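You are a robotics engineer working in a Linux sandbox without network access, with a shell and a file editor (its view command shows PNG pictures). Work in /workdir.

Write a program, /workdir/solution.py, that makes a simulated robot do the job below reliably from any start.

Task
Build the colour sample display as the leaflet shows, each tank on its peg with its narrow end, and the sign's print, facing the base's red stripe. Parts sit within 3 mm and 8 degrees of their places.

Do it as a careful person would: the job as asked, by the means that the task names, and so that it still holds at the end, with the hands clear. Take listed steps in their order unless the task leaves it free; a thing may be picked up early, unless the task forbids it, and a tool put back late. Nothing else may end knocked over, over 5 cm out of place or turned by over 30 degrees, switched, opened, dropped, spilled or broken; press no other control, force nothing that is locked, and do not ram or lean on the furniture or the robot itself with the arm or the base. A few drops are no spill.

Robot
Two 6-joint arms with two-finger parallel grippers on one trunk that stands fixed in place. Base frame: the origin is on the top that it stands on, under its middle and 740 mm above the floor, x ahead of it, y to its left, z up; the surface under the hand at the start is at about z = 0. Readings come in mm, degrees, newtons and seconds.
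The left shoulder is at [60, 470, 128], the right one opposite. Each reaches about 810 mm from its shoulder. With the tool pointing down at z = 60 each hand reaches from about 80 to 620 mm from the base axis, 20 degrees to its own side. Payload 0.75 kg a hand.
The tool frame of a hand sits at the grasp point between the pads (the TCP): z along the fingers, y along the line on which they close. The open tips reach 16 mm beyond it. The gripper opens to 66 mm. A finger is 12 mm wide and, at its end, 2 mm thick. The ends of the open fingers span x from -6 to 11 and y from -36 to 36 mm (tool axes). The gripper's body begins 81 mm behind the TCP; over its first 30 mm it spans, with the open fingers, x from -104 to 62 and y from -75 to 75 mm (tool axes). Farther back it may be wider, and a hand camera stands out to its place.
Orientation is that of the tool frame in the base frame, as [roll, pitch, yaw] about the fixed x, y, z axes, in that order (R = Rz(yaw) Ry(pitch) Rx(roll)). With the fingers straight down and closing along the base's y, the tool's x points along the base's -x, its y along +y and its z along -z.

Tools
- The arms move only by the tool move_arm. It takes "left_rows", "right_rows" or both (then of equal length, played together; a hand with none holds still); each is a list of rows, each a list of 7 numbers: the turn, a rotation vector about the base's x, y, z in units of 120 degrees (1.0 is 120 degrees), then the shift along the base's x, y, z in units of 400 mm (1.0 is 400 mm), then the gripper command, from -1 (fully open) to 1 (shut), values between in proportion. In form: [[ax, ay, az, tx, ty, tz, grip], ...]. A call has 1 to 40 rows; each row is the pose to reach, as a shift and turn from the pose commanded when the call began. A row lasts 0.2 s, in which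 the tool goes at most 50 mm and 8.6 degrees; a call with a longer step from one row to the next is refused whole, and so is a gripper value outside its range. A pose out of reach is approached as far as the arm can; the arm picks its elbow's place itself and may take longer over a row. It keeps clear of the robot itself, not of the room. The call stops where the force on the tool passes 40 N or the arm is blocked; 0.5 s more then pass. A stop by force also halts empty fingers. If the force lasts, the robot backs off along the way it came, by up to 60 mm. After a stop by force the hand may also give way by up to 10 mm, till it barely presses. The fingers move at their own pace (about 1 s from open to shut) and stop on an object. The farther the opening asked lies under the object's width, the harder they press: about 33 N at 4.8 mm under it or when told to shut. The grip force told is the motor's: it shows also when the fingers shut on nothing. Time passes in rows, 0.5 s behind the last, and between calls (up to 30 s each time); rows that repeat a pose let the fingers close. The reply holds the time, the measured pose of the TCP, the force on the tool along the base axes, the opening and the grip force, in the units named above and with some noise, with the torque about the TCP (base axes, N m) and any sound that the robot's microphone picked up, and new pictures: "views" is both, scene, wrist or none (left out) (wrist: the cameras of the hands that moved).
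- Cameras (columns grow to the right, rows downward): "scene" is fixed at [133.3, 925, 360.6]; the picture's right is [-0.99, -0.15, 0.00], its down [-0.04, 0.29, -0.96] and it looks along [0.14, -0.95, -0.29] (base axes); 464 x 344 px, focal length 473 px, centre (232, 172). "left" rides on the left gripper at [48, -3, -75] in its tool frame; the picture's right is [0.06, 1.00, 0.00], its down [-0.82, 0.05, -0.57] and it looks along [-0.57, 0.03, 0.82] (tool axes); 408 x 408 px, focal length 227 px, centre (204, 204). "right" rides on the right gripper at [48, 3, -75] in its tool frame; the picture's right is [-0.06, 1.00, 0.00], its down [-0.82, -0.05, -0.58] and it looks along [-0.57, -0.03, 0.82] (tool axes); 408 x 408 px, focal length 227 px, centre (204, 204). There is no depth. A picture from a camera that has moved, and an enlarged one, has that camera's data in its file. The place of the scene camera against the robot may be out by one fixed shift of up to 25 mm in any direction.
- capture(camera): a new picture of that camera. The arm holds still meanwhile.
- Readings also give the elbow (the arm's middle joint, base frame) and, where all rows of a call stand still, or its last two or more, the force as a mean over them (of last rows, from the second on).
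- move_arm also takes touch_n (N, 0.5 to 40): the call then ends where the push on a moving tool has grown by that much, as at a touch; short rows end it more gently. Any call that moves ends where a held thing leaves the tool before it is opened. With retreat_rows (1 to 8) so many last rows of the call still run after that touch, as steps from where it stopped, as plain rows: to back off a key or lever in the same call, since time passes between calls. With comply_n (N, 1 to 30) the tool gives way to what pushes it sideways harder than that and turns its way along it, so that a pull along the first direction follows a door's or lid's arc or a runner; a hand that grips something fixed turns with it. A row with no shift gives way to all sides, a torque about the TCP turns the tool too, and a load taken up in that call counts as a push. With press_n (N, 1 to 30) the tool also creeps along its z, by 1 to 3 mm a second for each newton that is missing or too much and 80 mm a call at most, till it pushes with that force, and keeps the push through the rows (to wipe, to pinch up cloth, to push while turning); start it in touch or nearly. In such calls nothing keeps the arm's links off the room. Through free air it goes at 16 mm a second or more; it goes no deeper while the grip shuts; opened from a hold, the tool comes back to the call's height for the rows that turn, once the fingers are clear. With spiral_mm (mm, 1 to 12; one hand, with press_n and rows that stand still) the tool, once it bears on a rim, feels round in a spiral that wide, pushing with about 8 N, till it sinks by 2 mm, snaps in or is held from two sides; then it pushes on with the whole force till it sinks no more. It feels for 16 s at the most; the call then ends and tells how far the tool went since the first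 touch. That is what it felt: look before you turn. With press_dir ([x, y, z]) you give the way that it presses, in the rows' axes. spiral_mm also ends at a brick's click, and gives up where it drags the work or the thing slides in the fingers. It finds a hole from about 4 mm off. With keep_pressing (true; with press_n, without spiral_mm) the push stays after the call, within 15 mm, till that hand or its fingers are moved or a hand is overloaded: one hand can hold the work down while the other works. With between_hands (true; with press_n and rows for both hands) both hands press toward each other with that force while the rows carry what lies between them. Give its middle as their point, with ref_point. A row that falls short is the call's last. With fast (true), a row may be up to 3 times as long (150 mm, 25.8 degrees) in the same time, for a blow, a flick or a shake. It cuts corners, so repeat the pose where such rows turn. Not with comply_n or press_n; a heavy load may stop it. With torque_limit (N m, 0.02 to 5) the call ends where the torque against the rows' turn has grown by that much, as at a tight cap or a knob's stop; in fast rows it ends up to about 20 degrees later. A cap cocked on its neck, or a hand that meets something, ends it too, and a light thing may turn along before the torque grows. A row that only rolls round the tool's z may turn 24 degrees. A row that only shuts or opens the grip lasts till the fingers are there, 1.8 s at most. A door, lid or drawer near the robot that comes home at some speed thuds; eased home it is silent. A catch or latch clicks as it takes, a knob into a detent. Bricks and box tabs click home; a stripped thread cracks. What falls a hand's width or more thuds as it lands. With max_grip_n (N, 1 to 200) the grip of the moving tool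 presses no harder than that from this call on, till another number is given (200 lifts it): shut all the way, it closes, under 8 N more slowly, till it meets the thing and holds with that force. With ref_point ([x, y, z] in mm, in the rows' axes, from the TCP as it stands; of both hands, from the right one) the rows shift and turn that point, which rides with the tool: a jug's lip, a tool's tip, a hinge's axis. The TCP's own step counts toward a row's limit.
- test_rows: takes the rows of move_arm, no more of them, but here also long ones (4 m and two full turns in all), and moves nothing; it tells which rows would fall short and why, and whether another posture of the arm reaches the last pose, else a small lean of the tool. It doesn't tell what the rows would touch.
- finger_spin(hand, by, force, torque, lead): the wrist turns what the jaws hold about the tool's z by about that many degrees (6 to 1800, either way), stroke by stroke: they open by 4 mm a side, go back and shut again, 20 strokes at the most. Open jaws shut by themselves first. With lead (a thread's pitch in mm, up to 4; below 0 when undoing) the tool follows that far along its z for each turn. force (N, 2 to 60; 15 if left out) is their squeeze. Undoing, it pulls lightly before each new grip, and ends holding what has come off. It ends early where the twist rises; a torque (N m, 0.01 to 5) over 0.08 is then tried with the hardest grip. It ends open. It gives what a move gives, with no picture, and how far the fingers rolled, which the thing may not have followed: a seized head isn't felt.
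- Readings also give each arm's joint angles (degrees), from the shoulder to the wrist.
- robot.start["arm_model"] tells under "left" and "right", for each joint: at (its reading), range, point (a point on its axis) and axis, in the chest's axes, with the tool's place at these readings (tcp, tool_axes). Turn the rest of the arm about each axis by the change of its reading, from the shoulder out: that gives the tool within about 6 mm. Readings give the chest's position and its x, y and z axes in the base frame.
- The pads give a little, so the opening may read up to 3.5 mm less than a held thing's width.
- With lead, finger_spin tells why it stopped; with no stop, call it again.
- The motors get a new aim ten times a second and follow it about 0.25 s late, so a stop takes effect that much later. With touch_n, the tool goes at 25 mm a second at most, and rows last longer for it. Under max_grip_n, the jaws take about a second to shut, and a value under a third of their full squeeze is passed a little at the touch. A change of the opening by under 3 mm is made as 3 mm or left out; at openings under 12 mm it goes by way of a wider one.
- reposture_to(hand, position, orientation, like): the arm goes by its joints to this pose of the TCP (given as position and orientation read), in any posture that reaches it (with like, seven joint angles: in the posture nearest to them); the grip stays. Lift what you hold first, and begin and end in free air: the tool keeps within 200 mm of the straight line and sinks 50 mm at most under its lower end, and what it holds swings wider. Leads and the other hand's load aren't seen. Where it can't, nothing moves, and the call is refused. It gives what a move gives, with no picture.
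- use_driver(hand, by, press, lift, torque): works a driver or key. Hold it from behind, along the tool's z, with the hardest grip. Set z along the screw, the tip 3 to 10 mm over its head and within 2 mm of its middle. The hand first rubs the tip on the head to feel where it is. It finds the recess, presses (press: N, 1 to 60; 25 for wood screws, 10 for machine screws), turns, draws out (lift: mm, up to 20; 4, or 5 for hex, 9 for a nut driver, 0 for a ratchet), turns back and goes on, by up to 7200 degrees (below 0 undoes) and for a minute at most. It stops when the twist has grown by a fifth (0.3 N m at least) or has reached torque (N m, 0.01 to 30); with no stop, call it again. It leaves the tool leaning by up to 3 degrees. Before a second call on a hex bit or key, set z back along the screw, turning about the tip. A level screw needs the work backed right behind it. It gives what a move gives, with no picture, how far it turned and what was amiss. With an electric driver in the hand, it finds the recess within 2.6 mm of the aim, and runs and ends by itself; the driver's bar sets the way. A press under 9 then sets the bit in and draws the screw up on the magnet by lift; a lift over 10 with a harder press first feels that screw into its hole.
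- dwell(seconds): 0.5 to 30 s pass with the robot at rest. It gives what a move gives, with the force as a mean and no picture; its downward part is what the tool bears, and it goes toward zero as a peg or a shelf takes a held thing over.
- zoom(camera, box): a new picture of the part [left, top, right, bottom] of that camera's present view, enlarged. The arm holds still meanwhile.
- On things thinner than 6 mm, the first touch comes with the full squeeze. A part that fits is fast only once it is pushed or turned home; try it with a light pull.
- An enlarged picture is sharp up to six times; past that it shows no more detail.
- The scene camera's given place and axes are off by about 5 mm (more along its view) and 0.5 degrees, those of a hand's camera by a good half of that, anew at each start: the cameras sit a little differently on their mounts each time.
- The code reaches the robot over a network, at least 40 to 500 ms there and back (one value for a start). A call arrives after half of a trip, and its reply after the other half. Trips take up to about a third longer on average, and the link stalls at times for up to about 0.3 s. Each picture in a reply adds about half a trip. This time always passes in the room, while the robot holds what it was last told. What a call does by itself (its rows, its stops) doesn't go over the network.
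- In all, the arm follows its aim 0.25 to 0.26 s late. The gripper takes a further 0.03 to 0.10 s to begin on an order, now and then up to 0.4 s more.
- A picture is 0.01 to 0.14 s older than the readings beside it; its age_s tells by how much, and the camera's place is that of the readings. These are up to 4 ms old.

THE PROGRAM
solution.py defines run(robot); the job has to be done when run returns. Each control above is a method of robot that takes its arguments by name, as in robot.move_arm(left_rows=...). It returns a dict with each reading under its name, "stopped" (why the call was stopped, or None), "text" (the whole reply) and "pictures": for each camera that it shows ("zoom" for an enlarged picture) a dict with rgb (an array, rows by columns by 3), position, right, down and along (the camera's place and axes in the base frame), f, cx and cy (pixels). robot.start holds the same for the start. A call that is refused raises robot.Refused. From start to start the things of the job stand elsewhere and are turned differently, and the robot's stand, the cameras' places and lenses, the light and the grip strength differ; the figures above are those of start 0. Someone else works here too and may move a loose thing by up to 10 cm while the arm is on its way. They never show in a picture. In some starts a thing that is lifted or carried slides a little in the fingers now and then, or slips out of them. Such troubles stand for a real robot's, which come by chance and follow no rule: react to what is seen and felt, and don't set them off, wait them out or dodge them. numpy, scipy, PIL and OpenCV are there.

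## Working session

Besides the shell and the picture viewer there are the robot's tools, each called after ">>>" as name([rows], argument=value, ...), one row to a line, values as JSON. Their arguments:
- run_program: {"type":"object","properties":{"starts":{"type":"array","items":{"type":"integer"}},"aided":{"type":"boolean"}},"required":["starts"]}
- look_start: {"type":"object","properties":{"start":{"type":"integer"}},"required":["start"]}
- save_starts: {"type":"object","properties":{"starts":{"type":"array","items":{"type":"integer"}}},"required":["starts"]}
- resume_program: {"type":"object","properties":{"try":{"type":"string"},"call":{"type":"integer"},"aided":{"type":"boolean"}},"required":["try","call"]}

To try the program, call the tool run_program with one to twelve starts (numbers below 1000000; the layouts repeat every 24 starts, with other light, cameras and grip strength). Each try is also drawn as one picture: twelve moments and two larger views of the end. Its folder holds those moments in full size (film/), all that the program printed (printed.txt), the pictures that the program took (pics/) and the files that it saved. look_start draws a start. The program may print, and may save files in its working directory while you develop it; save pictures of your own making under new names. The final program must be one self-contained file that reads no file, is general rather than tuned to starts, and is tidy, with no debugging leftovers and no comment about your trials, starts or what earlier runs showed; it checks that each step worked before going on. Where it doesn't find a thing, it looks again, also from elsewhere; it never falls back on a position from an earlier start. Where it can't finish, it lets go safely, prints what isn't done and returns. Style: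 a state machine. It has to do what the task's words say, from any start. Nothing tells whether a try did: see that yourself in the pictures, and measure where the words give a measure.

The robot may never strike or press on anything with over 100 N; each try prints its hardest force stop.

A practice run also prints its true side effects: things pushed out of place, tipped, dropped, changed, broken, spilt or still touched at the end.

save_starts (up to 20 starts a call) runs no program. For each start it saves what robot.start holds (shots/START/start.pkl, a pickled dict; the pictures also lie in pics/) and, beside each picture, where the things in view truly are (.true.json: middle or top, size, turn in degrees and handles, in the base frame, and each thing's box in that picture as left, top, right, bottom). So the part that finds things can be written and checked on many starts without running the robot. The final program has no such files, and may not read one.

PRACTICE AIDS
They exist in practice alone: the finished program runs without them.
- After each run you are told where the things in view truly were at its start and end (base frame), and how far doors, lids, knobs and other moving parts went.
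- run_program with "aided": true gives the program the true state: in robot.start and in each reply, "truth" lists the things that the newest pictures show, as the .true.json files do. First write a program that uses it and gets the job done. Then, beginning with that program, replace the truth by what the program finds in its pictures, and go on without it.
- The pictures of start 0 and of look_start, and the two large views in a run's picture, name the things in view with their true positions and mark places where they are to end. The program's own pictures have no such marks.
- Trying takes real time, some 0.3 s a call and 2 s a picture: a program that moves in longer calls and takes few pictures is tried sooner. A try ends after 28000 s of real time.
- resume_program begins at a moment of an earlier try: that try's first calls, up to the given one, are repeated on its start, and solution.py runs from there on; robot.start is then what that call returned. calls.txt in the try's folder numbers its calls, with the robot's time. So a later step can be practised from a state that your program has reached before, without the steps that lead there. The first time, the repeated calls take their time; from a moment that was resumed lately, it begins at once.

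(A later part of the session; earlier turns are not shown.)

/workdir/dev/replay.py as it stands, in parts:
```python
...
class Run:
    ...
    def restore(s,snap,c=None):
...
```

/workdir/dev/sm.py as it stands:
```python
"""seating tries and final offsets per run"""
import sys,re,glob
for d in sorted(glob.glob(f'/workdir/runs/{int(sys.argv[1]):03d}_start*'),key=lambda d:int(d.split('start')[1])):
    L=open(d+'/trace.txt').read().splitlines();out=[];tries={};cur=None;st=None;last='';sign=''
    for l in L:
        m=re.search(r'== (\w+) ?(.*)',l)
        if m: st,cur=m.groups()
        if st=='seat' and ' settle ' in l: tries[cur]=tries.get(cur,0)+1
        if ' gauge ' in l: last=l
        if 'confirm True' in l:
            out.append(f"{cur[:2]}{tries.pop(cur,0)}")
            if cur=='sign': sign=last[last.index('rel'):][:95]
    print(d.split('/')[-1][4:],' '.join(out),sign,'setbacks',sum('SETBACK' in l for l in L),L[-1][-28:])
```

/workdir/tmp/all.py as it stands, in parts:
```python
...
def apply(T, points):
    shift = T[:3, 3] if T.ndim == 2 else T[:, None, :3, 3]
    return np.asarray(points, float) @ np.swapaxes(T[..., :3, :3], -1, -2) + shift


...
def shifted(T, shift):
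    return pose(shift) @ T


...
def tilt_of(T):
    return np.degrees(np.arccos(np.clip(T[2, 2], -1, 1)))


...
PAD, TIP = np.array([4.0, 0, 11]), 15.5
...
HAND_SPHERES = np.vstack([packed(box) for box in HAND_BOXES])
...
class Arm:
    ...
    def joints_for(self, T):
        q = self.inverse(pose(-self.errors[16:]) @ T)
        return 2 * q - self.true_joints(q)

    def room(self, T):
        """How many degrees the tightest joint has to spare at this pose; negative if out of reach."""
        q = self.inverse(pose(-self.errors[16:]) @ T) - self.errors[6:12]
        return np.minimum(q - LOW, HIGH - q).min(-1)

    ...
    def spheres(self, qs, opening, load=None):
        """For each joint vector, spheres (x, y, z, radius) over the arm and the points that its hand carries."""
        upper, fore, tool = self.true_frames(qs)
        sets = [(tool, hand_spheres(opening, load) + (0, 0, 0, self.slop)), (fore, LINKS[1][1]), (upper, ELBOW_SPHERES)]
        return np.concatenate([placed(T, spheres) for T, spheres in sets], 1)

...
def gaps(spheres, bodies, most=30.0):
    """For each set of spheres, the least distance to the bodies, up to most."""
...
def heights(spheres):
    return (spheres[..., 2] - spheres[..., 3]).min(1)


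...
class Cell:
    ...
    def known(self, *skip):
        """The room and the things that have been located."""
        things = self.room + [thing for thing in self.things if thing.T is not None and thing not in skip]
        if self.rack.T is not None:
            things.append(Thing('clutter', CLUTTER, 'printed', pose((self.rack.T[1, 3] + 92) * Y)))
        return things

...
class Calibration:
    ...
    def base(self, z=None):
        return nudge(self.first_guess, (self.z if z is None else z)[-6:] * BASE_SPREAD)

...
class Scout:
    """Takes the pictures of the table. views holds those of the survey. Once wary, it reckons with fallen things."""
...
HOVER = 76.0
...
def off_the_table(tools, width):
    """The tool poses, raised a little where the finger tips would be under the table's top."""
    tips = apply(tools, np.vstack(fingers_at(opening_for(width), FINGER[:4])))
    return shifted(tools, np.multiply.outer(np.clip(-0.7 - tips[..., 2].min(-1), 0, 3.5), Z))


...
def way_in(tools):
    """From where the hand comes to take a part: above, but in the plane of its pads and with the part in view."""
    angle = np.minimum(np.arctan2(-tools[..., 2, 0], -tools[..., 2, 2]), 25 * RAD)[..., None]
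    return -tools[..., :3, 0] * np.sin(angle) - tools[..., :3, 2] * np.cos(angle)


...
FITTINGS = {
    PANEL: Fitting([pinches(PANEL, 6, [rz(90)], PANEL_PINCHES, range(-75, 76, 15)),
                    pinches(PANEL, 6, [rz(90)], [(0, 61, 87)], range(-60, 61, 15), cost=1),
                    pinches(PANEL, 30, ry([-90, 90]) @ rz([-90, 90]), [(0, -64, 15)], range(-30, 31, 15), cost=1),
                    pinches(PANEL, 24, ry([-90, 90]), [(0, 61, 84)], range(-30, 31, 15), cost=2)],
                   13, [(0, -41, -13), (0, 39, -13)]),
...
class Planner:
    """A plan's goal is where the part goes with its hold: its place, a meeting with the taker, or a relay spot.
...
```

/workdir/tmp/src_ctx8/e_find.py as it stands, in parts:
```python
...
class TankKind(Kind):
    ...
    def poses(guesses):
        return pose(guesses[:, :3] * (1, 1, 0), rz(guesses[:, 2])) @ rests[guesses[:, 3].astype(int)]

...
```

>>> run_program(starts=[112,113,114,115,116,117,118,119,120,121,122,123])

```text
start 112: the program ran to its end; ended at 280 s after 161 calls; force stops 0; side effects: none; picture: runs/021_start112/film.png
truly, at the start (base frame, mm): black display base middle [276.0, -3.0, 10.0], turned 48.0 degrees; stepped side panel middle [340.0, 364.0, 64.0], turned -81.0 degrees; stepped side panel middle [333.0, 409.0, 64.0], turned -81.0 degrees; pegged shelf middle [423.0, 234.0, 17.0], turned 1.0 degrees; pegged shelf middle [399.0, -229.0, 23.0], turned -1.0 degrees; red sample tank middle [518.0, -479.0, 13.0], turned -146.0 degrees; orange sample tank middle [251.0, -419.0, 13.0], turned 8.0 degrees; yellow sample tank middle [142.0, -239.0, 13.0], turned 90.0 degrees; green sample tank middle [292.0, -304.0, 13.0], turned 99.0 degrees; blue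 sample tank middle [531.0, -383.0, 13.0], turned 10.0 degrees; purple sample tank middle [696.0, -301.0, 13.0], turned 167.0 degrees; black sample tank middle [402.0, -361.0, 13.0], turned 31.0 degrees; white sample tank middle [480.0, -343.0, 13.0], turned 3.0 degrees; teal header sign middle [338.0, 319.0, 40.0], turned 9.0 degrees; shelf rest middle [399.0, -229.0, 8.0], turned -1.0 degrees; shelf rest middle [380.0, 200.0, 8.0], turned 0.0 degrees
truly, at the end (base frame, mm): black display base middle [276.0, -3.0, 10.0], turned 48.0 degrees; stepped side panel middle [193.0, -83.0, 66.0], turned 48.0 degrees; stepped side panel middle [345.0, 87.0, 66.0], turned 48.0 degrees; pegged shelf middle [423.0, 234.0, 17.0], turned 1.0 degrees; pegged shelf middle [399.0, -229.0, 23.0], turned -1.0 degrees; red sample tank middle [518.0, -479.0, 13.0], turned -146.0 degrees; orange sample tank middle [251.0, -419.0, 13.0], turned 8.0 degrees; yellow sample tank middle [142.0, -239.0, 13.0], turned 90.0 degrees; green sample tank middle [292.0, -304.0, 13.0], turned 99.0 degrees; blue sample tank middle [531.0, -383.0, 13.0], turned 10.0 degrees; purple sample tank middle [696.0, -301.0, 13.0], turned 167.0 degrees; black sample tank middle [402.0, -361.0, 13.0], turned 31.0 degrees; white sample tank middle [480.0, -343.0, 13.0], turned 3.0 degrees; teal header sign middle [338.0, 319.0, 40.0], turned 9.0 degrees; teal vinyl stripe middle [402.0, 486.0, 70.0], turned -180.0 degrees; short black film piece middle [380.0, 562.0, 70.0], turned -180.0 degrees
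Not done: shelf, there is no way to take it to its place.
Not done: shelf, as an earlier step is not done.
Not done: blue tank, as an earlier step is not done.
Not done: purple tank, as an earlier step is not done.
Not done: black tank, as an earlier step is not done.
Not done: white tank, as an earlier step is not done.
Not done: red tank, as an earlier step is not done.
Not done: orange tank, as an earlier step is not done.
Not done: yellow tank, as an earlier step is not done.
Not done: green tank, as an earlier step is not done.
Not done: sign, as an earlier step is not done.

start 113: the program ran to its end; ended at 1229 s after 649 calls; force stops 0; side effects: none; picture: runs/021_start113/film.png
truly, at the start (base frame, mm): black display base middle [293.0, 31.0, 10.0], turned -80.0 degrees; stepped side panel middle [316.0, 413.0, 64.0], turned -87.0 degrees; stepped side panel middle [314.0, 458.0, 64.0], turned -87.0 degrees; pegged shelf middle [280.0, 254.0, 23.0], turned -5.0 degrees; pegged shelf middle [391.0, -185.0, 23.0], turned 3.0 degrees; red sample tank middle [639.0, -211.0, 13.0], turned 110.0 degrees; orange sample tank middle [53.0, -188.0, 13.0], turned 151.0 degrees; yellow sample tank middle [484.0, -406.0, 13.0], turned -5.0 degrees; green sample tank middle [237.0, -328.0, 13.0], turned 32.0 degrees; blue sample tank middle [149.0, -201.0, 13.0], turned -52.0 degrees; purple sample tank middle [464.0, -30.0, 13.0], turned 112.0 degrees; black sample tank middle [324.0, -308.0, 13.0], turned 11.0 degrees; white sample tank middle [421.0, -370.0, 13.0], turned 46.0 degrees; teal header sign middle [310.0, 368.0, 40.0], turned 3.0 degrees; short black film piece middle [380.0, 612.0, 70.0], turned -180.0 degrees; long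 black film piece middle [434.0, 693.0, 70.0], turned 180.0 degrees
truly, at the end (base frame, mm): black display base middle [294.0, 31.0, 10.0], turned -80.0 degrees; stepped side panel middle [282.0, 145.0, 66.0], turned -80.0 degrees; stepped side panel middle [324.0, -80.0, 66.0], turned -80.0 degrees; pegged shelf middle [322.0, 36.0, 95.0], turned -80.0 degrees; pegged shelf middle [259.0, 25.0, 57.0], turned -79.0 degrees; red sample tank middle [244.0, 104.0, 69.0], turned -79.0 degrees; orange sample tank middle [254.0, 52.0, 69.0], turned -80.0 degrees; yellow sample tank middle [264.0, -2.0, 69.0], turned -80.0 degrees; green sample tank middle [274.0, -55.0, 69.0], turned -79.0 degrees; blue sample tank middle [308.0, 115.0, 107.0], turned -81.0 degrees; purple sample tank middle [318.0, 62.0, 107.0], turned -80.0 degrees; black sample tank middle [327.0, 9.0, 107.0], turned -80.0 degrees; white sample tank middle [337.0, -44.0, 107.0], turned -79.0 degrees; teal header sign middle [364.0, 43.0, 132.0], turned -80.0 degrees; slotted rack middle [307.0, 413.0, 9.0], turned -87.0 degrees; shelf rest middle [352.0, 238.0, 8.0], turned -11.0 degrees

start 114: the program ran to its end; ended at 1042 s after 600 calls; force stops 0; side effects: none; picture: runs/021_start114/film.png
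truly, at the start (base frame, mm): black display base middle [358.0, -23.0, 10.0], turned -85.0 degrees; stepped side panel middle [378.0, 382.0, 64.0], turned -90.0 degrees; stepped side panel middle [378.0, 427.0, 64.0], turned -90.0 degrees; pegged shelf middle [331.0, 216.0, 23.0], turned 9.0 degrees; pegged shelf middle [424.0, -221.0, 23.0], turned 0.0 degrees; red sample tank middle [352.0, -364.0, 13.0], turned 76.0 degrees; orange sample tank middle [558.0, -305.0, 13.0], turned 149.0 degrees; yellow sample tank middle [344.0, -504.0, 13.0], turned 90.0 degrees; blue sample tank middle [473.0, -424.0, 13.0], turned 14.0 degrees; purple sample tank middle [512.0, -105.0, 13.0], turned -132.0 degrees; black sample tank middle [372.0, -303.0, 13.0], turned -104.0 degrees; white sample tank middle [104.0, -340.0, 13.0], turned 49.0 degrees; teal header sign middle [369.0, 337.0, 40.0], turned 0.0 degrees; shelf rest middle [347.0, 233.0, 8.0], turned 15.0 degrees; shelf rest middle [424.0, -221.0, 8.0], turned 0.0 degrees; sample display leaflet middle [664.0, -30.0, 133.0], turned -90.0 degrees
truly, at the end (base frame, mm): black display base middle [359.0, -23.0, 10.0], turned -85.0 degrees; stepped side panel middle [357.0, 92.0, 66.0], turned -85.0 degrees; stepped side panel middle [378.0, -135.0, 66.0], turned -85.0 degrees; pegged shelf middle [387.0, -20.0, 95.0], turned 95.0 degrees; pegged shelf middle [324.0, -25.0, 57.0], turned 95.0 degrees; red sample tank middle [316.0, 55.0, 69.0], turned -85.0 degrees; orange sample tank middle [321.0, 2.0, 69.0], turned -83.0 degrees; yellow sample tank middle [326.0, -52.0, 69.0], turned -84.0 degrees; green sample tank middle [331.0, -106.0, 69.0], turned -84.0 degrees; blue sample tank middle [380.0, 61.0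, 107.0], turned -84.0 degrees; purple sample tank middle [385.0, 7.0, 107.0], turned -84.0 degrees; black sample tank middle [390.0, -46.0, 107.0], turned -84.0 degrees; white sample tank middle [395.0, -100.0, 107.0], turned -84.0 degrees; teal header sign middle [429.0, -15.0, 132.0], turned -85.0 degrees; teal vinyl stripe middle [402.0, 486.0, 70.0], turned -180.0 degrees; short black film piece middle [380.0, 562.0, 70.0], turned -180.0 degrees

start 115: the program ran to its end; ended at 890 s after 604 calls; force stops 0; side effects: none; picture: runs/021_start115/film.png
truly, at the start (base frame, mm): black display base middle [213.0, -20.0, 10.0], turned -82.0 degrees; stepped side panel middle [338.0, 326.0, 64.0], turned -96.0 degrees; stepped side panel middle [342.0, 371.0, 64.0], turned -96.0 degrees; pegged shelf middle [462.0, 59.0, 7.0], turned 100.0 degrees; pegged shelf middle [303.0, -269.0, 23.0], turned 8.0 degrees; red sample tank middle [651.0, -356.0, 13.0], turned 144.0 degrees; orange sample tank middle [396.0, -159.0, 13.0], turned 90.0 degrees; yellow sample tank middle [461.0, -370.0, 13.0], turned -55.0 degrees; green sample tank middle [168.0, -360.0, 13.0], turned -36.0 degrees; blue sample tank middle [481.0, -255.0, 13.0], turned -154.0 degrees; purple sample tank middle [419.0, -453.0, 13.0], turned -39.0 degrees; black sample tank middle [264.0, -391.0, 13.0], turned -53.0 degrees; white sample tank middle [498.0, -446.0, 13.0], turned 73.0 degrees; teal header sign middle [325.0, 282.0, 40.0], turned -6.0 degrees; teal vinyl stripe middle [402.0, 486.0, 70.0], turned -180.0 degrees; short black film piece middle [380.0, 562.0, 70.0], turned -180.0 degrees
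truly, at the end (base frame, mm): black display base middle [213.0, -19.0, 10.0], turned -82.0 degrees; stepped side panel middle [206.0, 95.0, 66.0], turned -82.0 degrees; stepped side panel middle [239.0, -131.0, 66.0], turned -82.0 degrees; pegged shelf middle [241.0, -15.0, 95.0], turned 99.0 degrees; pegged shelf middle [178.0, -24.0, 57.0], turned 98.0 degrees; red sample tank middle [166.0, 56.0, 69.0], turned -83.0 degrees; orange sample tank middle [174.0, 3.0, 69.0], turned -81.0 degrees; yellow sample tank middle [182.0, -50.0, 69.0], turned -82.0 degrees; green sample tank middle [189.0, -104.0, 69.0], turned -81.0 degrees; blue sample tank middle [230.0, 65.0, 107.0], turned -81.0 degrees; purple sample tank middle [237.0, 12.0, 107.0], turned -82.0 degrees; black sample tank middle [245.0, -42.0, 107.0], turned -81.0 degrees; white sample tank middle [253.0, -96.0, 107.0], turned -82.0 degrees; teal header sign middle [283.0, -8.0, 132.0], turned -82.0 degrees; teal vinyl stripe middle [402.0, 486.0, 70.0], turned -180.0 degrees; short black film piece middle [380.0, 562.0, 70.0], turned -180.0 degrees

start 116: the program ran to its end; ended at 1233 s after 610 calls; force stops 0; side effects: none; picture: runs/021_start116/film.png
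truly, at the start (base frame, mm): black display base middle [242.0, 7.0, 10.0], turned 163.0 degrees; stepped side panel middle [367.0, 315.0, 64.0], turned -93.0 degrees; stepped side panel middle [369.0, 360.0, 64.0], turned -93.0 degrees; pegged shelf middle [506.0, 100.0, 7.0], turned 86.0 degrees; pegged shelf middle [332.0, -217.0, 23.0], turned 8.0 degrees; red sample tank middle [500.0, -193.0, 13.0], turned -13.0 degrees; orange sample tank middle [107.0, -321.0, 13.0], turned -19.0 degrees; yellow sample tank middle [656.0, -448.0, 13.0], turned 87.0 degrees; green sample tank middle [394.0, -495.0, 13.0], turned -3.0 degrees; blue sample tank middle [328.0, -350.0, 13.0], turned -93.0 degrees; purple sample tank middle [462.0, -371.0, 13.0], turned 131.0 degrees; black sample tank middle [199.0, -404.0, 13.0], turned -159.0 degrees; white sample tank middle [474.0, -116.0, 13.0], turned -30.0 degrees; teal header sign middle [355.0, 270.0, 40.0], turned -3.0 degrees; shelf rest middle [380.0, 200.0, 8.0], turned 0.0 degrees; shelf rest middle [332.0, -217.0, 8.0], turned 8.0 degrees
truly, at the end (base frame, mm): black display base middle [242.0, 6.0, 10.0], turned 163.0 degrees; stepped side panel middle [349.0, -35.0, 66.0], turned 163.0 degrees; stepped side panel middle [130.0, 30.0, 66.0], turned 163.0 degrees; pegged shelf middle [234.0, -20.0, 95.0], turned 163.0 degrees; pegged shelf middle [252.0, 41.0, 57.0], turned 163.0 degrees; red sample tank middle [330.0, 18.0, 69.0], turned 163.0 degrees; orange sample tank middle [278.0, 33.0, 69.0], turned 163.0 degrees; green sample tank middle [174.0, 65.0, 69.0], turned 163.0 degrees; blue sample tank middle [311.0, -43.0, 107.0], turned 164.0 degrees; purple sample tank middle [260.0, -28.0, 107.0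], turned 165.0 degrees; black sample tank middle [208.0, -12.0, 107.0], turned 164.0 degrees; white sample tank middle [157.0, 3.0, 107.0], turned 164.0 degrees; teal header sign middle [222.0, -61.0, 132.0], turned 163.0 degrees; teal vinyl stripe middle [402.0, 486.0, 70.0], turned -180.0 degrees; short black film piece middle [380.0, 562.0, 70.0], turned -180.0 degrees; slotted rack middle [357.0, 316.0, 9.0], turned -93.0 degrees

start 117: the program ran to its end; ended at 1535 s after 741 calls; force stops 0; side effects: none; picture: runs/021_start117/film.png
truly, at the start (base frame, mm): black display base middle [377.0, 57.0, 10.0], turned 84.0 degrees; stepped side panel middle [351.0, 377.0, 64.0], turned -92.0 degrees; stepped side panel middle [353.0, 422.0, 64.0], turned -92.0 degrees; pegged shelf middle [341.0, 257.0, 23.0], turned 2.0 degrees; pegged shelf middle [342.0, -166.0, 23.0], turned 2.0 degrees; red sample tank middle [128.0, -252.0, 13.0], turned -84.0 degrees; orange sample tank middle [358.0, -413.0, 13.0], turned -82.0 degrees; yellow sample tank middle [530.0, -351.0, 13.0], turned 114.0 degrees; green sample tank middle [97.0, -326.0, 13.0], turned 3.0 degrees; blue sample tank middle [243.0, -418.0, 13.0], turned 0.0 degrees; purple sample tank middle [351.0, -310.0, 13.0], turned 48.0 degrees; black sample tank middle [116.0, -75.0, 13.0], turned -20.0 degrees; white sample tank middle [180.0, -61.0, 13.0], turned 177.0 degrees; teal header sign middle [340.0, 333.0, 40.0], turned -2.0 degrees; shelf rest middle [342.0, -166.0, 8.0], turned 2.0 degrees; sample display leaflet middle [621.0, 8.0, 133.0], turned -90.0 degrees
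truly, at the end (base frame, mm): black display base middle [377.0, 57.0, 10.0], turned 84.0 degrees; stepped side panel middle [356.0, -56.0, 66.0], turned 84.0 degrees; stepped side panel middle [381.0, 170.0, 66.0], turned 84.0 degrees; pegged shelf middle [350.0, 59.0, 95.0], turned 84.0 degrees; pegged shelf middle [414.0, 52.0, 57.0], turned 84.0 degrees; red sample tank middle [405.0, -29.0, 69.0], turned 84.0 degrees; orange sample tank middle [411.0, 25.0, 69.0], turned 84.0 degrees; yellow sample tank middle [417.0, 78.0, 69.0], turned 84.0 degrees; green sample tank middle [423.0, 132.0, 69.0], turned 85.0 degrees; blue sample tank middle [341.0, -21.0, 107.0], turned 85.0 degrees; purple sample tank middle [347.0, 33.0, 107.0], turned 84.0 degrees; black sample tank middle [353.0, 86.0, 107.0], turned 83.0 degrees; white sample tank middle [359.0, 140.0, 107.0], turned 85.0 degrees; teal header sign middle [308.0, 63.0, 132.0], turned 84.0 degrees; teal vinyl stripe middle [352.0, 536.0, 70.0], turned -180.0 degrees; slotted rack middle [342.0, 378.0, 9.0], turned -92.0 degrees

start 118: the program ran to its end; ended at 1015 s after 599 calls; force stops 0; side effects: none; picture: runs/021_start118/film.png
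truly, at the start (base frame, mm): black display base middle [276.0, 61.0, 10.0], turned 0.0 degrees; stepped side panel middle [413.0, 399.0, 64.0], turned -105.0 degrees; stepped side panel middle [425.0, 442.0, 64.0], turned -105.0 degrees; pegged shelf middle [295.0, 259.0, 23.0], turned 0.0 degrees; pegged shelf middle [339.0, -187.0, 23.0], turned -2.0 degrees; red sample tank middle [346.0, -304.0, 13.0], turned -92.0 degrees; orange sample tank middle [634.0, -213.0, 13.0], turned 125.0 degrees; yellow sample tank middle [436.0, -90.0, 13.0], turned -87.0 degrees; green sample tank middle [53.0, -203.0, 13.0], turned -44.0 degrees; blue sample tank middle [315.0, -69.0, 13.0], turned 72.0 degrees; purple sample tank middle [290.0, -428.0, 13.0], turned -148.0 degrees; black sample tank middle [143.0, -141.0, 13.0], turned 173.0 degrees; white sample tank middle [550.0, -213.0, 13.0], turned 50.0 degrees; teal header sign middle [392.0, 358.0, 40.0], turned -15.0 degrees; sample display leaflet middle [581.0, 52.0, 133.0], turned -90.0 degrees; slotted rack middle [404.0, 401.0, 9.0], turned -105.0 degrees
truly, at the end (base frame, mm): black display base middle [276.0, 61.0, 10.0], turned 0.0 degrees; stepped side panel middle [162.0, 71.0, 66.0], turned 0.0 degrees; stepped side panel middle [390.0, 70.0, 66.0], turned 0.0 degrees; pegged shelf middle [277.0, 89.0, 95.0], turned 179.0 degrees; pegged shelf middle [276.0, 26.0, 57.0], turned 180.0 degrees; red sample tank middle [195.0, 26.0, 69.0], turned 0.0 degrees; orange sample tank middle [249.0, 26.0, 69.0], turned 1.0 degrees; yellow sample tank middle [304.0, 26.0, 69.0], turned 0.0 degrees; green sample tank middle [357.0, 25.0, 69.0], turned -1.0 degrees; blue sample tank middle [196.0, 91.0, 107.0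], turned -1.0 degrees; purple sample tank middle [250.0, 90.0, 107.0], turned -1.0 degrees; black sample tank middle [304.0, 89.0, 107.0], turned -1.0 degrees; white sample tank middle [358.0, 88.0, 107.0], turned -1.0 degrees; teal header sign middle [276.0, 131.0, 132.0], turned 0.0 degrees; teal vinyl stripe middle [352.0, 536.0, 70.0], turned -180.0 degrees; short black film piece middle [330.0, 612.0, 70.0], turned -180.0 degrees

start 119: the program ran to its end; ended at 1118 s after 630 calls; force stops 0; side effects: none; picture: runs/021_start119/film.png
truly, at the start (base frame, mm): black display base middle [326.0, -53.0, 10.0], turned -89.0 degrees; stepped side panel middle [359.0, 308.0, 64.0], turned -87.0 degrees; stepped side panel middle [356.0, 353.0, 64.0], turned -87.0 degrees; pegged shelf middle [285.0, 183.0, 22.0], turned 18.0 degrees; pegged shelf middle [353.0, -259.0, 23.0], turned 2.0 degrees; red sample tank middle [271.0, -575.0, 13.0], turned -16.0 degrees; orange sample tank middle [330.0, -429.0, 13.0], turned 21.0 degrees; yellow sample tank middle [452.0, -111.0, 13.0], turned -166.0 degrees; green sample tank middle [80.0, -266.0, 13.0], turned -51.0 degrees; blue sample tank middle [456.0, -438.0, 13.0], turned 176.0 degrees; purple sample tank middle [549.0, -473.0, 13.0], turned 78.0 degrees; black sample tank middle [486.0, -334.0, 13.0], turned 60.0 degrees; white sample tank middle [453.0, -570.0, 13.0], turned -132.0 degrees; teal header sign middle [352.0, 262.0, 40.0], turned 3.0 degrees; teal vinyl stripe middle [402.0, 436.0, 70.0], turned -180.0 degrees; short black film piece middle [380.0, 512.0, 70.0], turned -180.0 degrees
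truly, at the end (base frame, mm): black display base middle [326.0, -53.0, 10.0], turned -89.0 degrees; stepped side panel middle [334.0, 61.0, 66.0], turned -89.0 degrees; stepped side panel middle [337.0, -167.0, 66.0], turned -89.0 degrees; pegged shelf middle [291.0, -54.0, 57.0], turned -89.0 degrees; pegged shelf middle [355.0, -53.0, 95.0], turned 91.0 degrees; red sample tank middle [290.0, 27.0, 69.0], turned -89.0 degrees; orange sample tank middle [291.0, -27.0, 69.0], turned -88.0 degrees; yellow sample tank middle [291.0, -81.0, 69.0], turned -89.0 degrees; green sample tank middle [292.0, -135.0, 69.0], turned -88.0 degrees; blue sample tank middle [354.0, 28.0, 107.0], turned -90.0 degrees; purple sample tank middle [355.0, -26.0, 107.0], turned -89.0 degrees; black sample tank middle [355.0, -80.0, 107.0], turned -88.0 degrees; white sample tank middle [356.0, -134.0, 107.0], turned -90.0 degrees; teal header sign middle [396.0, -52.0, 132.0], turned -89.0 degrees; short black film piece middle [380.0, 512.0, 70.0], turned -180.0 degrees; slotted rack middle [349.0, 307.0, 9.0], turned -87.0 degrees

start 120: the program ran to its end; ended at 1142 s after 655 calls; force stops 0; side effects: none; picture: runs/021_start120/film.png
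truly, at the start (base frame, mm): black display base middle [227.0, 12.0, 10.0], turned -170.0 degrees; stepped side panel middle [333.0, 395.0, 64.0], turned -98.0 degrees; stepped side panel middle [339.0, 440.0, 64.0], turned -98.0 degrees; pegged shelf middle [261.0, 238.0, 20.0], turned 4.0 degrees; pegged shelf middle [279.0, -164.0, 23.0], turned 9.0 degrees; red sample tank middle [427.0, -39.0, 13.0], turned -91.0 degrees; orange sample tank middle [364.0, -290.0, 13.0], turned 129.0 degrees; yellow sample tank middle [571.0, -222.0, 13.0], turned -38.0 degrees; green sample tank middle [207.0, -266.0, 13.0], turned -85.0 degrees; blue sample tank middle [123.0, -280.0, 13.0], turned 34.0 degrees; purple sample tank middle [284.0, -338.0, 13.0], turned -86.0 degrees; black sample tank middle [418.0, -429.0, 13.0], turned 107.0 degrees; white sample tank middle [457.0, -351.0, 13.0], turned -11.0 degrees; teal header sign middle [317.0, 352.0, 40.0], turned -8.0 degrees; short black film piece middle [330.0, 612.0, 70.0], turned -180.0 degrees; teal vinyl stripe middle [352.0, 536.0, 70.0], turned -180.0 degrees
truly, at the end (base frame, mm): black display base middle [227.0, 12.0, 10.0], turned -170.0 degrees; stepped side panel middle [341.0, 23.0, 66.0], turned -170.0 degrees; stepped side panel middle [116.0, -17.0, 66.0], turned -170.0 degrees; pegged shelf middle [232.0, -15.0, 95.0], turned -170.0 degrees; pegged shelf middle [220.0, 48.0, 57.0], turned -170.0 degrees; red sample tank middle [300.0, 62.0, 69.0], turned -169.0 degrees; orange sample tank middle [247.0, 52.0, 69.0], turned -171.0 degrees; green sample tank middle [141.0, 34.0, 69.0], turned -169.0 degrees; blue sample tank middle [312.0, -1.0, 107.0], turned -169.0 degrees; purple sample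 tank middle [259.0, -10.0, 107.0], turned -169.0 degrees; black sample tank middle [205.0, -20.0, 107.0], turned -171.0 degrees; white sample tank middle [152.0, -29.0, 107.0], turned -171.0 degrees; teal header sign middle [239.0, -57.0, 132.0], turned -170.0 degrees; teal vinyl stripe middle [352.0, 536.0, 70.0], turned -180.0 degrees; slotted rack middle [323.0, 396.0, 9.0], turned -98.0 degrees; short black film piece middle [330.0, 612.0, 70.0], turned -180.0 degrees

start 121: the program ran to its end; ended at 952 s after 604 calls; force stops 0; side effects: none; picture: runs/021_start121/film.png
truly, at the start (base frame, mm): black display base middle [311.0, 57.0, 10.0], turned -82.0 degrees; stepped side panel middle [299.0, 362.0, 64.0], turned -85.0 degrees; stepped side panel middle [296.0, 407.0, 64.0], turned -85.0 degrees; pegged shelf middle [504.0, 121.0, 15.0], turned -92.0 degrees; pegged shelf middle [400.0, -178.0, 23.0], turned 1.0 degrees; red sample tank middle [236.0, -158.0, 13.0], turned 168.0 degrees; orange sample tank middle [210.0, -284.0, 13.0], turned -86.0 degrees; yellow sample tank middle [436.0, -480.0, 13.0], turned -110.0 degrees; green sample tank middle [286.0, -262.0, 13.0], turned 1.0 degrees; blue sample tank middle [395.0, -307.0, 13.0], turned 97.0 degrees; purple sample tank middle [143.0, -362.0, 13.0], turned -54.0 degrees; black sample tank middle [356.0, -395.0, 13.0], turned 10.0 degrees; white sample tank middle [492.0, -269.0, 13.0], turned -101.0 degrees; teal header sign middle [294.0, 317.0, 40.0], turned 5.0 degrees; shelf rest middle [395.0, 248.0, 8.0], turned 3.0 degrees; shelf rest middle [400.0, -178.0, 8.0], turned 1.0 degrees
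truly, at the end (base frame, mm): black display base middle [311.0, 56.0, 10.0], turned -82.0 degrees; stepped side panel middle [304.0, 171.0, 66.0], turned -82.0 degrees; stepped side panel middle [337.0, -55.0, 66.0], turned -82.0 degrees; pegged shelf middle [339.0, 61.0, 95.0], turned -81.0 degrees; pegged shelf middle [276.0, 52.0, 57.0], turned -81.0 degrees; red sample tank middle [264.0, 132.0, 69.0], turned -83.0 degrees; orange sample tank middle [272.0, 78.0, 69.0], turned -81.0 degrees; yellow sample tank middle [280.0, 25.0, 69.0], turned -82.0 degrees; green sample tank middle [288.0, -28.0, 69.0], turned -81.0 degrees; blue sample tank middle [328.0, 141.0, 107.0], turned -81.0 degrees; purple sample tank middle [335.0, 88.0, 107.0], turned -81.0 degrees; black sample tank middle [344.0, 35.0, 107.0], turned -83.0 degrees; white sample tank middle [352.0, -19.0, 107.0], turned -81.0 degrees; teal header sign middle [381.0, 67.0, 132.0], turned -82.0 degrees; teal vinyl stripe middle [402.0, 536.0, 70.0], turned -180.0 degrees; slotted rack middle [290.0, 362.0, 9.0], turned -85.0 degrees

start 122: the program ran to its end; ended at 935 s after 569 calls; force stops 0; side effects: none; picture: runs/021_start122/film.png
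truly, at the start (base frame, mm): black display base middle [326.0, -72.0, 10.0], turned -91.0 degrees; stepped side panel middle [296.0, 325.0, 64.0], turned -88.0 degrees; stepped side panel middle [294.0, 370.0, 64.0], turned -88.0 degrees; pegged shelf middle [197.0, 168.0, 23.0], turned 169.0 degrees; pegged shelf middle [124.0, -271.0, 16.0], turned 2.0 degrees; red sample tank middle [462.0, -432.0, 13.0], turned 77.0 degrees; orange sample tank middle [466.0, -131.0, 13.0], turned -70.0 degrees; yellow sample tank middle [303.0, -398.0, 13.0], turned 50.0 degrees; green sample tank middle [495.0, -568.0, 13.0], turned -91.0 degrees; blue sample tank middle [615.0, -353.0, 13.0], turned -20.0 degrees; purple sample tank middle [472.0, -260.0, 13.0], turned -173.0 degrees; black sample tank middle [562.0, -452.0, 13.0], turned 118.0 degrees; white sample tank middle [486.0, -341.0, 13.0], turned -170.0 degrees; teal header sign middle [289.0, 280.0, 40.0], turned 2.0 degrees; shelf rest middle [305.0, -266.0, 8.0], turned -3.0 degrees; shelf rest middle [265.0, 170.0, 8.0], turned -2.0 degrees
truly, at the end (base frame, mm): black display base middle [326.0, -72.0, 10.0], turned -91.0 degrees; stepped side panel middle [338.0, 42.0, 66.0], turned -91.0 degrees; stepped side panel middle [333.0, -186.0, 66.0], turned -91.0 degrees; pegged shelf middle [291.0, -71.0, 57.0], turned -91.0 degrees; pegged shelf middle [355.0, -72.0, 95.0], turned -91.0 degrees; red sample tank middle [293.0, 10.0, 69.0], turned -91.0 degrees; orange sample tank middle [291.0, -44.0, 69.0], turned -90.0 degrees; yellow sample tank middle [291.0, -97.0, 69.0], turned -91.0 degrees; green sample tank middle [290.0, -151.0, 69.0], turned -91.0 degrees; blue sample tank middle [357.0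, 9.0, 107.0], turned -90.0 degrees; purple sample tank middle [356.0, -45.0, 107.0], turned -90.0 degrees; black sample tank middle [355.0, -99.0, 107.0], turned -91.0 degrees; white sample tank middle [353.0, -154.0, 107.0], turned -91.0 degrees; teal header sign middle [397.0, -73.0, 132.0], turned -91.0 degrees; teal vinyl stripe middle [402.0, 436.0, 70.0], turned -180.0 degrees; slotted rack middle [287.0, 325.0, 9.0], turned -88.0 degrees

start 123: the program ran to its end; ended at 840 s after 552 calls; force stops 0; side effects: none; picture: runs/021_start123/film.png
truly, at the start (base frame, mm): black display base middle [277.0, -36.0, 10.0], turned 4.0 degrees; stepped side panel middle [325.0, 346.0, 64.0], turned -94.0 degrees; stepped side panel middle [328.0, 391.0, 64.0], turned -94.0 degrees; pegged shelf middle [380.0, 159.0, 23.0], turned -9.0 degrees; pegged shelf middle [330.0, -247.0, 23.0], turned 9.0 degrees; red sample tank middle [403.0, -363.0, 13.0], turned -17.0 degrees; orange sample tank middle [388.0, -471.0, 13.0], turned 126.0 degrees; yellow sample tank middle [597.0, -302.0, 13.0], turned -153.0 degrees; blue sample tank middle [499.0, -387.0, 13.0], turned 151.0 degrees; purple sample tank middle [515.0, -141.0, 13.0], turned -127.0 degrees; black sample tank middle [218.0, -438.0, 13.0], turned 179.0 degrees; white sample tank middle [485.0, -6.0, 13.0], turned -7.0 degrees; teal header sign middle [313.0, 302.0, 40.0], turned -4.0 degrees; shelf rest middle [330.0, -247.0, 8.0], turned 9.0 degrees; sample display leaflet middle [669.0, -10.0, 133.0], turned -90.0 degrees; slotted rack middle [316.0, 347.0, 9.0], turned -94.0 degrees
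truly, at the end (base frame, mm): black display base middle [277.0, -36.0, 10.0], turned 4.0 degrees; stepped side panel middle [163.0, -34.0, 66.0], turned 4.0 degrees; stepped side panel middle [390.0, -18.0, 66.0], turned 4.0 degrees; pegged shelf middle [280.0, -71.0, 57.0], turned 4.0 degrees; pegged shelf middle [276.0, -7.0, 95.0], turned -176.0 degrees; red sample tank middle [200.0, -76.0, 69.0], turned 4.0 degrees; orange sample tank middle [253.0, -72.0, 69.0], turned 2.0 degrees; yellow sample tank middle [307.0, -69.0, 69.0], turned 4.0 degrees; green sample tank middle [361.0, -65.0, 69.0], turned 4.0 degrees; blue sample tank middle [195.0, -12.0, 107.0], turned 4.0 degrees; purple sample tank middle [249.0, -9.0, 107.0], turned 4.0 degrees; black sample tank middle [303.0, -5.0, 107.0], turned 3.0 degrees; white sample tank middle [357.0, -1.0, 107.0], turned 4.0 degrees; teal header sign middle [273.0, 34.0, 132.0], turned 4.0 degrees; teal vinyl stripe middle [402.0, 486.0, 70.0], turned -180.0 degrees; short black film piece middle [380.0, 562.0, 70.0], turned -180.0 degrees
```

```bash
cd /workdir/dev; python3 sm.py 21 | cut -c1-130; grep -n "SETBACK" ../runs/021_*/trace.txt | cut -c11-150; sed -n '/find_part shelf/,$p' ../runs/021_start112/trace.txt | cut -c1-200 | head -30
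```

```text
start112 si1 si1  setbacks 7 [161 280s] END 2 cpu 67
start113 si2 si1 sh1 sh1 bl1 pu1 bl1 wh1 re1 or1 ye1 gr1 si2 rel [ 0.4 -0.4 -0.1  1.   0.   0.4] true  1.2s setbacks 0 [649 1229s]
start114 si1 si1 sh1 sh1 bl1 pu1 bl1 wh1 re1 or1 ye1 gr1 si1 rel [ 0.6  0.  -0.1 -0.2  0.9  0.5] true  1.2s setbacks 0 [600 1042s]
start115 si1 si1 sh1 sh2 bl1 pu1 bl1 wh1 re1 or2 ye1 gr1 si2 rel [ 0.1 -0.   0.  -0.3  0.1  0. ] true  1.4s setbacks 0 [604 890s] 
start116 si1 si1 sh1 sh1 bl1 pu1 bl1 wh1 re1 or1 ye1 gr1 si3 rel [-0.4  0.1 -0.   0.2 -0.7 -0.1] true  0.9s setbacks 1 [610 1233s]
start117 si1 si2 sh1 sh1 bl1 pu1 bl1 wh1 re1 or1 ye1 gr1 si4 rel [ 0.   0.  -0.2 -0.4  0.1  0. ] true  1.1s setbacks 3 [741 1534s]
start118 si1 si1 sh1 sh1 bl1 pu1 bl1 wh1 re1 or1 ye1 gr1 si3 rel [-0.6  0.1  0.  -0.4 -0.3  0.2] true  1.0s setbacks 0 [599 1015s]
start119 si1 si2 sh1 sh1 bl1 pu1 bl1 wh1 re1 or1 ye1 gr1 si2 rel [ 0.6  0.   0.  -0.2 -0.1  0. ] true  1.2s setbacks 2 [630 1118s]
start120 si1 si1 sh1 sh1 bl1 pu1 bl1 wh1 re1 or1 ye2 gr1 si2 rel [-0.3 -0.1 -0.   0.1 -0.7  0.4] true  1.2s setbacks 1 [655 1142s]
start121 si1 si1 sh1 sh1 bl1 pu1 bl1 wh1 re1 or1 ye1 gr1 si2 rel [ 0.5 -0.   0.  -0.2 -0.   0. ] true  1.2s setbacks 0 [604 952s] 
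start122 si1 si1 sh1 sh1 bl1 pu1 bl1 wh1 re2 or1 ye1 gr1 si2 rel [ 0.4 -0.  -0.1  0.   0.4  0.4] true  1.0s setbacks 0 [569 935s] 
start123 si1 si1 sh1 sh1 bl1 pu1 bl1 wh1 re1 or1 ye1 gr1 si1 rel [ 0.2 -0.  -0.   0.5  0.4  0. ] true  1.2s setbacks 0 [552 840s] 
1_start112/trace.txt:58:[147 249s] !!! SETBACK there is no way to take it to its place openings [66.0, 66.0]
1_start112/trace.txt:62:[149 252s] !!! SETBACK there is no way to take it to its place openings [66.0, 66.0]
1_start112/trace.txt:66:[151 256s] !!! SETBACK there is no way to take it to its place openings [66.0, 66.0]
1_start112/trace.txt:70:[153 260s] !!! SETBACK there is no way to take it to its place openings [66.0, 66.0]
1_start112/trace.txt:74:[155 263s] !!! SETBACK there is no way to take it to its place openings [66.0, 66.0]
1_start112/trace.txt:78:[157 267s] !!! SETBACK there is no way to take it to its place openings [66.0, 66.0]
1_start112/trace.txt:82:[159 270s] !!! SETBACK there is no way to take it to its place openings [66.0, 66.0]
1_start116/trace.txt:170:[387 750s] !!! SETBACK stopped in row 5 (right hand): the held thing left the tool; the commanded pose is now the m
1_start117/trace.txt:179:[411 833s] !!! SETBACK the fingers did not shut on the part openings [44.1, 0.0]
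1_start117/trace.txt:202:[461 953s] !!! SETBACK the part has shifted too far for this hold openings [28.1, 44.1]
1_start117/trace.txt:216:[492 1022s] !!! SETBACK the part has shifted too far for this hold openings [28.1, 44.1]
1_start119/trace.txt:104:[270 493s] !!! SETBACK stopped in row 4 (right hand): the held thing left the tool; the commanded pose is now the m
1_start119/trace.txt:175:[408 731s] !!! SETBACK the fingers did not shut on the part openings [66.0, 0.0]
1_start120/trace.txt:131:[314 560s] !!! SETBACK the fingers did not shut on the part openings [66.0, 0.0]
[144 241s] == find_part shelf
[147 249s]  recognise shelf True [425.8 237.1  16.1] y-178.9 t20.8 d [-1.4  0.3 -0.1  0.4  0.5  1. ] q [0.91] 0.1s
[147 249s]  plan None 0.4s
[147 249s] !!! SETBACK there is no way to take it to its place openings [66.0, 66.0]
[147 249s] == find_part shelf
[149 252s]  recognise shelf True [425.7 237.2  16.3] y-178.8 t21.4 d [-0.6 -0.2  0.1 -0.1  0.1  0.3] q [0.94, 0.98] 0.2s
[149 252s]  plan None 0.4s
[149 252s] !!! SETBACK there is no way to take it to its place openings [66.0, 66.0]
[149 252s] == find_part shelf
[151 256s]  recognise shelf True [426.  237.6  15.8] y-178.8 t20.9 d [ 0.4  0.1 -0.   0.3  0.4 -0.5] q [0.93, 0.98] 0.2s
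[151 256s]  plan None 0.4s
[151 256s] !!! SETBACK there is no way to take it to its place openings [66.0, 66.0]
[151 256s] == find_part shelf
[153 260s]  recognise shelf True [425.7 237.2  16.5] y-178.9 t22.1 d [-1.2 -0.1 -0.  -0.3 -0.4  0.6] q [0.95, 0.98] 0.2s
[153 260s]  plan None 0.4s
[153 260s] !!! SETBACK there is no way to take it to its place openings [66.0, 66.0]
[153 260s] == find_part shelf
[155 263s]  recognise shelf True [425.8 237.2  16.3] y-178.8 t21.5 d [ 0.6 -0.   0.   0.2  0.1 -0.1] q [0.95, 0.98] 0.2s
[155 263s]  plan None 0.4s
[155 263s] !!! SETBACK there is no way to take it to its place openings [66.0, 66.0]
[155 263s] == find_part shelf
[157 267s]  recognise shelf True [425.5 236.7  16.5] y-178.8 t21.4 d [ 0.1 -0.1  0.  -0.3 -0.5  0.2] q [0.97, 0.98] 0.2s
[157 267s]  plan None 0.4s
[157 267s] !!! SETBACK there is no way to take it to its place openings [66.0, 66.0]
[157 267s] == find_part shelf
[159 270s]  recognise shelf True [425.9 237.4  16.6] y-178.9 t21.4 d [ 0.  -0.1 -0.1  0.4  0.6  0.1] q [0.96, 0.98] 0.2s
[159 270s]  plan None 0.4s
[159 270s] !!! SETBACK there is no way to take it to its place openings [66.0, 66.0]
[159 270s] == put_aside shelf
[159 270s] == finish shelf
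```

```bash
cd /workdir/dev; cat > u1.py <<'EOF'
from replay import *
R=Run(sys.argv[1]);n=int(sys.argv[2]);st=[s for s in R.states if s[1]=='make_plan' and s[2]==n][-1]
c=R.restore(st[3]);part=R.part;sc=Scout(c);sc.plain=R.plain;pl=Planner(c,sc)
H=FITTINGS[part.shape].holds[0];print(c.sign.T[:3,3],c.base.T[:3,3],c.leaflet.T[:3,3])
for arm in c.arms:
  tools=off_the_table(part.T@H.poses,H.width);ups=way_in(tools)
  for k in range(len(tools)):
    if arm.room(tools[k])<0: continue
    stages=np.array([shifted(tools[k],h*ups[k]) for h in (5,22,46,HOVER)]);qs=arm.joints_for(stages);sp=arm.spheres(qs,66)
    g={t.name:gaps(sp,[t.body]).min() for t in c.known(part)}
    w=min(g,key=g.get)
    print(arm.name,apply(H.poses[k],PAD).round(),f'{180-tilt_of(H.poses[k]):.0f} {H.poses[k][0,0]:.1f} room {arm.room(stages).min():.0f} {w} {g[w]:.1f} h {3*heights(sp).min():.1f} {heights(sp[:,:len(HAND_SPHERES)]).min()-11:.0f}')
EOF
python3 u1.py 21_112 147 | head -40; for s in 117:411 119:408 120:314; do echo; grep -B4 -A6 "^\[${s#*:} .*SETBACK" ../runs/021_start${s%:*}/trace.txt | cut -c1-190; done
```

```text
[340.03 321.88   4.06] [280.16  -1.49  19.96] [577.06 -16.21   0.53]
left [ 0.  0. -4.] 0 1.0 room 36 sign -2.4 h 10.1 62
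left [-25.   0.  -4.] 0 1.0 room 38 sign -2.5 h 9.4 62
left [25.  0. -4.] 0 1.0 room 33 sign -2.3 h 10.8 62
left [ 0.  0. -3.] 15 1.0 room 15 sign -5.0 h 10.4 60
left [ 0.  0. -3.] 15 -1.0 room 3 sign -6.9 h 10.4 58
left [ 0.  0. -3.] 15 1.0 room 43 sign -7.1 h 10.1 57
left [-25.   0.  -3.] 15 -1.0 room 2 sign -6.9 h 9.7 58
left [25.  0. -3.] 15 -1.0 room 5 sign -6.8 h 11.1 58
left [-25.   0.  -3.] 15 1.0 room 39 sign -4.0 h 9.4 57
left [-25.   0.  -3.] 15 1.0 room 17 sign -5.0 h 9.7 60
left [25.  0. -3.] 15 1.0 room 45 sign -7.0 h 10.8 58
left [25.  0. -3.] 15 1.0 room 13 sign -4.9 h 11.1 60
left [50.  0. -4.] 0 1.0 room 31 sign -2.3 h 11.5 63
left [-50.   0.  -4.] 0 1.0 room 41 sign -2.5 h 8.7 62
left [ 0.  0. -2.] 30 0.9 room 25 sign -8.3 h 10.2 38
left [-25.   0.  -2.] 30 0.9 room 21 walls -3.5 h 9.5 38
left [25.  0. -2.] 30 0.9 room 28 sign -12.0 h 10.9 39
left [50.  0. -3.] 15 -1.0 room 7 sign -6.7 h 11.7 58
left [-50.   0.  -3.] 15 1.0 room 35 walls -7.2 h 8.7 57
left [-50.   0.  -3.] 15 1.0 room 20 sign -5.1 h 9.0 59
left [50.  0. -3.] 15 1.0 room 11 sign -4.8 h 11.7 60
left [50.  0. -3.] 15 1.0 room 48 sign -6.9 h 11.5 58
left [-50.   0.  -3.] 15 -1.0 room 1 sign -7.0 h 9.0 58
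left [-25.   0.  -2.] 45 0.7 room 2 walls -19.3 h 9.5 -0
left [-25.   0.  -2.] 45 -0.7 room -4 walls -35.6 h 8.6 27
left [50.  0. -2.] 30 0.9 room 31 sign -11.9 h 11.5 39
left [-50.   0.  -2.] 30 0.9 room 17 walls -19.3 h 8.8 38
left [-75.   0.  -4.] 0 1.0 room 41 walls -2.0 h 8.0 61
left [75.  0. -4.] 0 1.0 room 29 sign -2.3 h 11.9 63
left [-50.   0.  -2.] 45 -0.7 room -14 walls -52.2 h 7.9 27
left [-50.   0.  -2.] 45 0.7 room -5 walls -44.0 h 8.8 -1
left [-75.   0.  -3.] 15 -1.0 room 0 sign -7.1 h 8.3 57
left [75.  0. -3.] 15 1.0 room 48 sign -6.9 h 11.9 58
left [75.  0. -3.] 15 -1.0 room 8 sign -6.8 h 11.9 59
left [75.  0. -3.] 15 1.0 room 9 sign -4.9 h 11.9 60
left [-75.   0.  -3.] 15 1.0 room 22 sign -5.2 h 8.3 59
left [-75.   0.  -3.] 15 1.0 room 31 walls -31.8 h 8.1 57
left [-75.   0.  -2.] 30 -0.9 room 1 walls -19.8 h 8.0 49
left [-75.   0.  -2.] 30 0.9 room 11 walls -25.1 h 8.1 38

[404 818s]  plan ('13.2', 'right', 'R0', 29.5, array([0. , 8. , 7.9]), 'lean 10', 'goal [108.8  18.2   0. ]') 2.0s
[404 818s] == pick orange tank
[407 826s]  recognise orange tank True [ 354.4 -413.1   -0. ] y-82.0 t0.3 d [-0.   0.   0.4  0.4 -0.2 -0. ] q [0.86] 0.1s
[410 832s]   settle 2 steps, off 0.4 F 5.5
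[411 833s] !!! SETBACK the fingers did not shut on the part openings [44.1, 0.0]
[413 837s] == find_part orange tank
[416 844s]  recognise orange tank False [ 354.4 -413.1   -0. ] y-82.0 t0.3 d [0. 0. 0. 0. 0. 0.] q [0.0, 0.0] 1.7s
[417 844s]  identify orange tank [ 350.1 -331.1   -0.2] y-73.4 t0.3 0.9s
[419 852s]  recognise orange tank True [ 351.9 -331.2   -0.3] y-69.1 t0.5 d [ 0.   0.1  4.3  1.8 -0.1 -0.1] q [0.81, 0.5, 0.79, 0.69, 0.6, 0.72, 0.59, 0.71, 0.69, 0.52, 0.52, 0.49, 0.43, 0.4
[419 852s]  plan ('13.8', 'right', 'R0', 29.5, array([0. , 8. , 7.9]), 'lean 10', 'goal [160.6  34.6   0. ]') 0.9s
[419 852s] == pick orange tank

[401 720s]  plan ('3.8', 'right', 'D', 29.5, array([0. , 8. , 7.9]), 'lean 10', 'goal [295.2  19.4  56.2]') 0.3s
[401 720s] == pick red tank
[404 725s]  recognise red tank True [ 262.7 -582.9    0. ] y-17.2 t0.5 d [-0.   0.  -1.6 -1.4 -1.3  0. ] q [0.85] 0.5s
[407 729s]   settle 2 steps, off 0.6 F 3.6
[408 731s] !!! SETBACK the fingers did not shut on the part openings [66.0, 0.0]
[410 734s] == find_part red tank
[413 740s]  recognise red tank False [ 262.7 -582.9    0. ] y-17.2 t0.5 d [0. 0. 0. 0. 0. 0.] q [0.01, 0.02] 1.6s
[414 740s]  identify red tank [ 320.8 -575.5   -0.2] y-176.5 t0.5 0.6s
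[416 748s]  recognise red tank True [ 316.1 -576.7   -0.3] y-14.8 t0.5 d [ -0.1   0.  161.8  -4.7  -1.2  -0.1] q [0.51, 0.86] 1.2s
[416 748s]  plan ('9.7', 'right', 'D', 29.5, array([0. , 8. , 7.9]), 'lean 10', 'goal [295.2  19.4  56.2]') 0.3s
[416 748s] == pick red tank

[307 548s]  plan ('3.3', 'right', 'D', 29.5, array([0., 8., 7.]), 'lean 0', 'goal [203.8 -18.9  94.2]') 0.2s
[307 548s] == pick black tank
[310 555s]  recognise black tank True [ 415.4 -427.9   -0. ] y106.0 t0.1 d [-0.1 -0.1 -0.2 -0.8  0.1 -0.1] q [0.88] 0.1s
[313 559s]   settle 2 steps, off 0.4 F -0.3
[314 560s] !!! SETBACK the fingers did not shut on the part openings [66.0, 0.0]
[316 564s] == find_part black tank
[319 568s]  recognise black tank False [ 415.4 -427.9   -0. ] y106.0 t0.1 d [0. 0. 0. 0. 0. 0.] q [0.15, 0.2] 0.8s
[320 568s]  identify black tank [ 392.2 -366.3    0.1] y98.0 t0.2 0.6s
[322 572s]  recognise black tank True [ 393.  -368.3   -0. ] y101.2 t0.2 d [ 0.1  0.   3.1  0.8 -2.  -0.1] q [0.88, 0.48] 0.7s
[322 572s]  plan ('4.8', 'right', 'D', 29.5, array([-0. ,  8. ,  8.6]), 'lean 20', 'goal [203.8 -18.9  94.2]') 0.2s
[322 572s] == pick black tank
```

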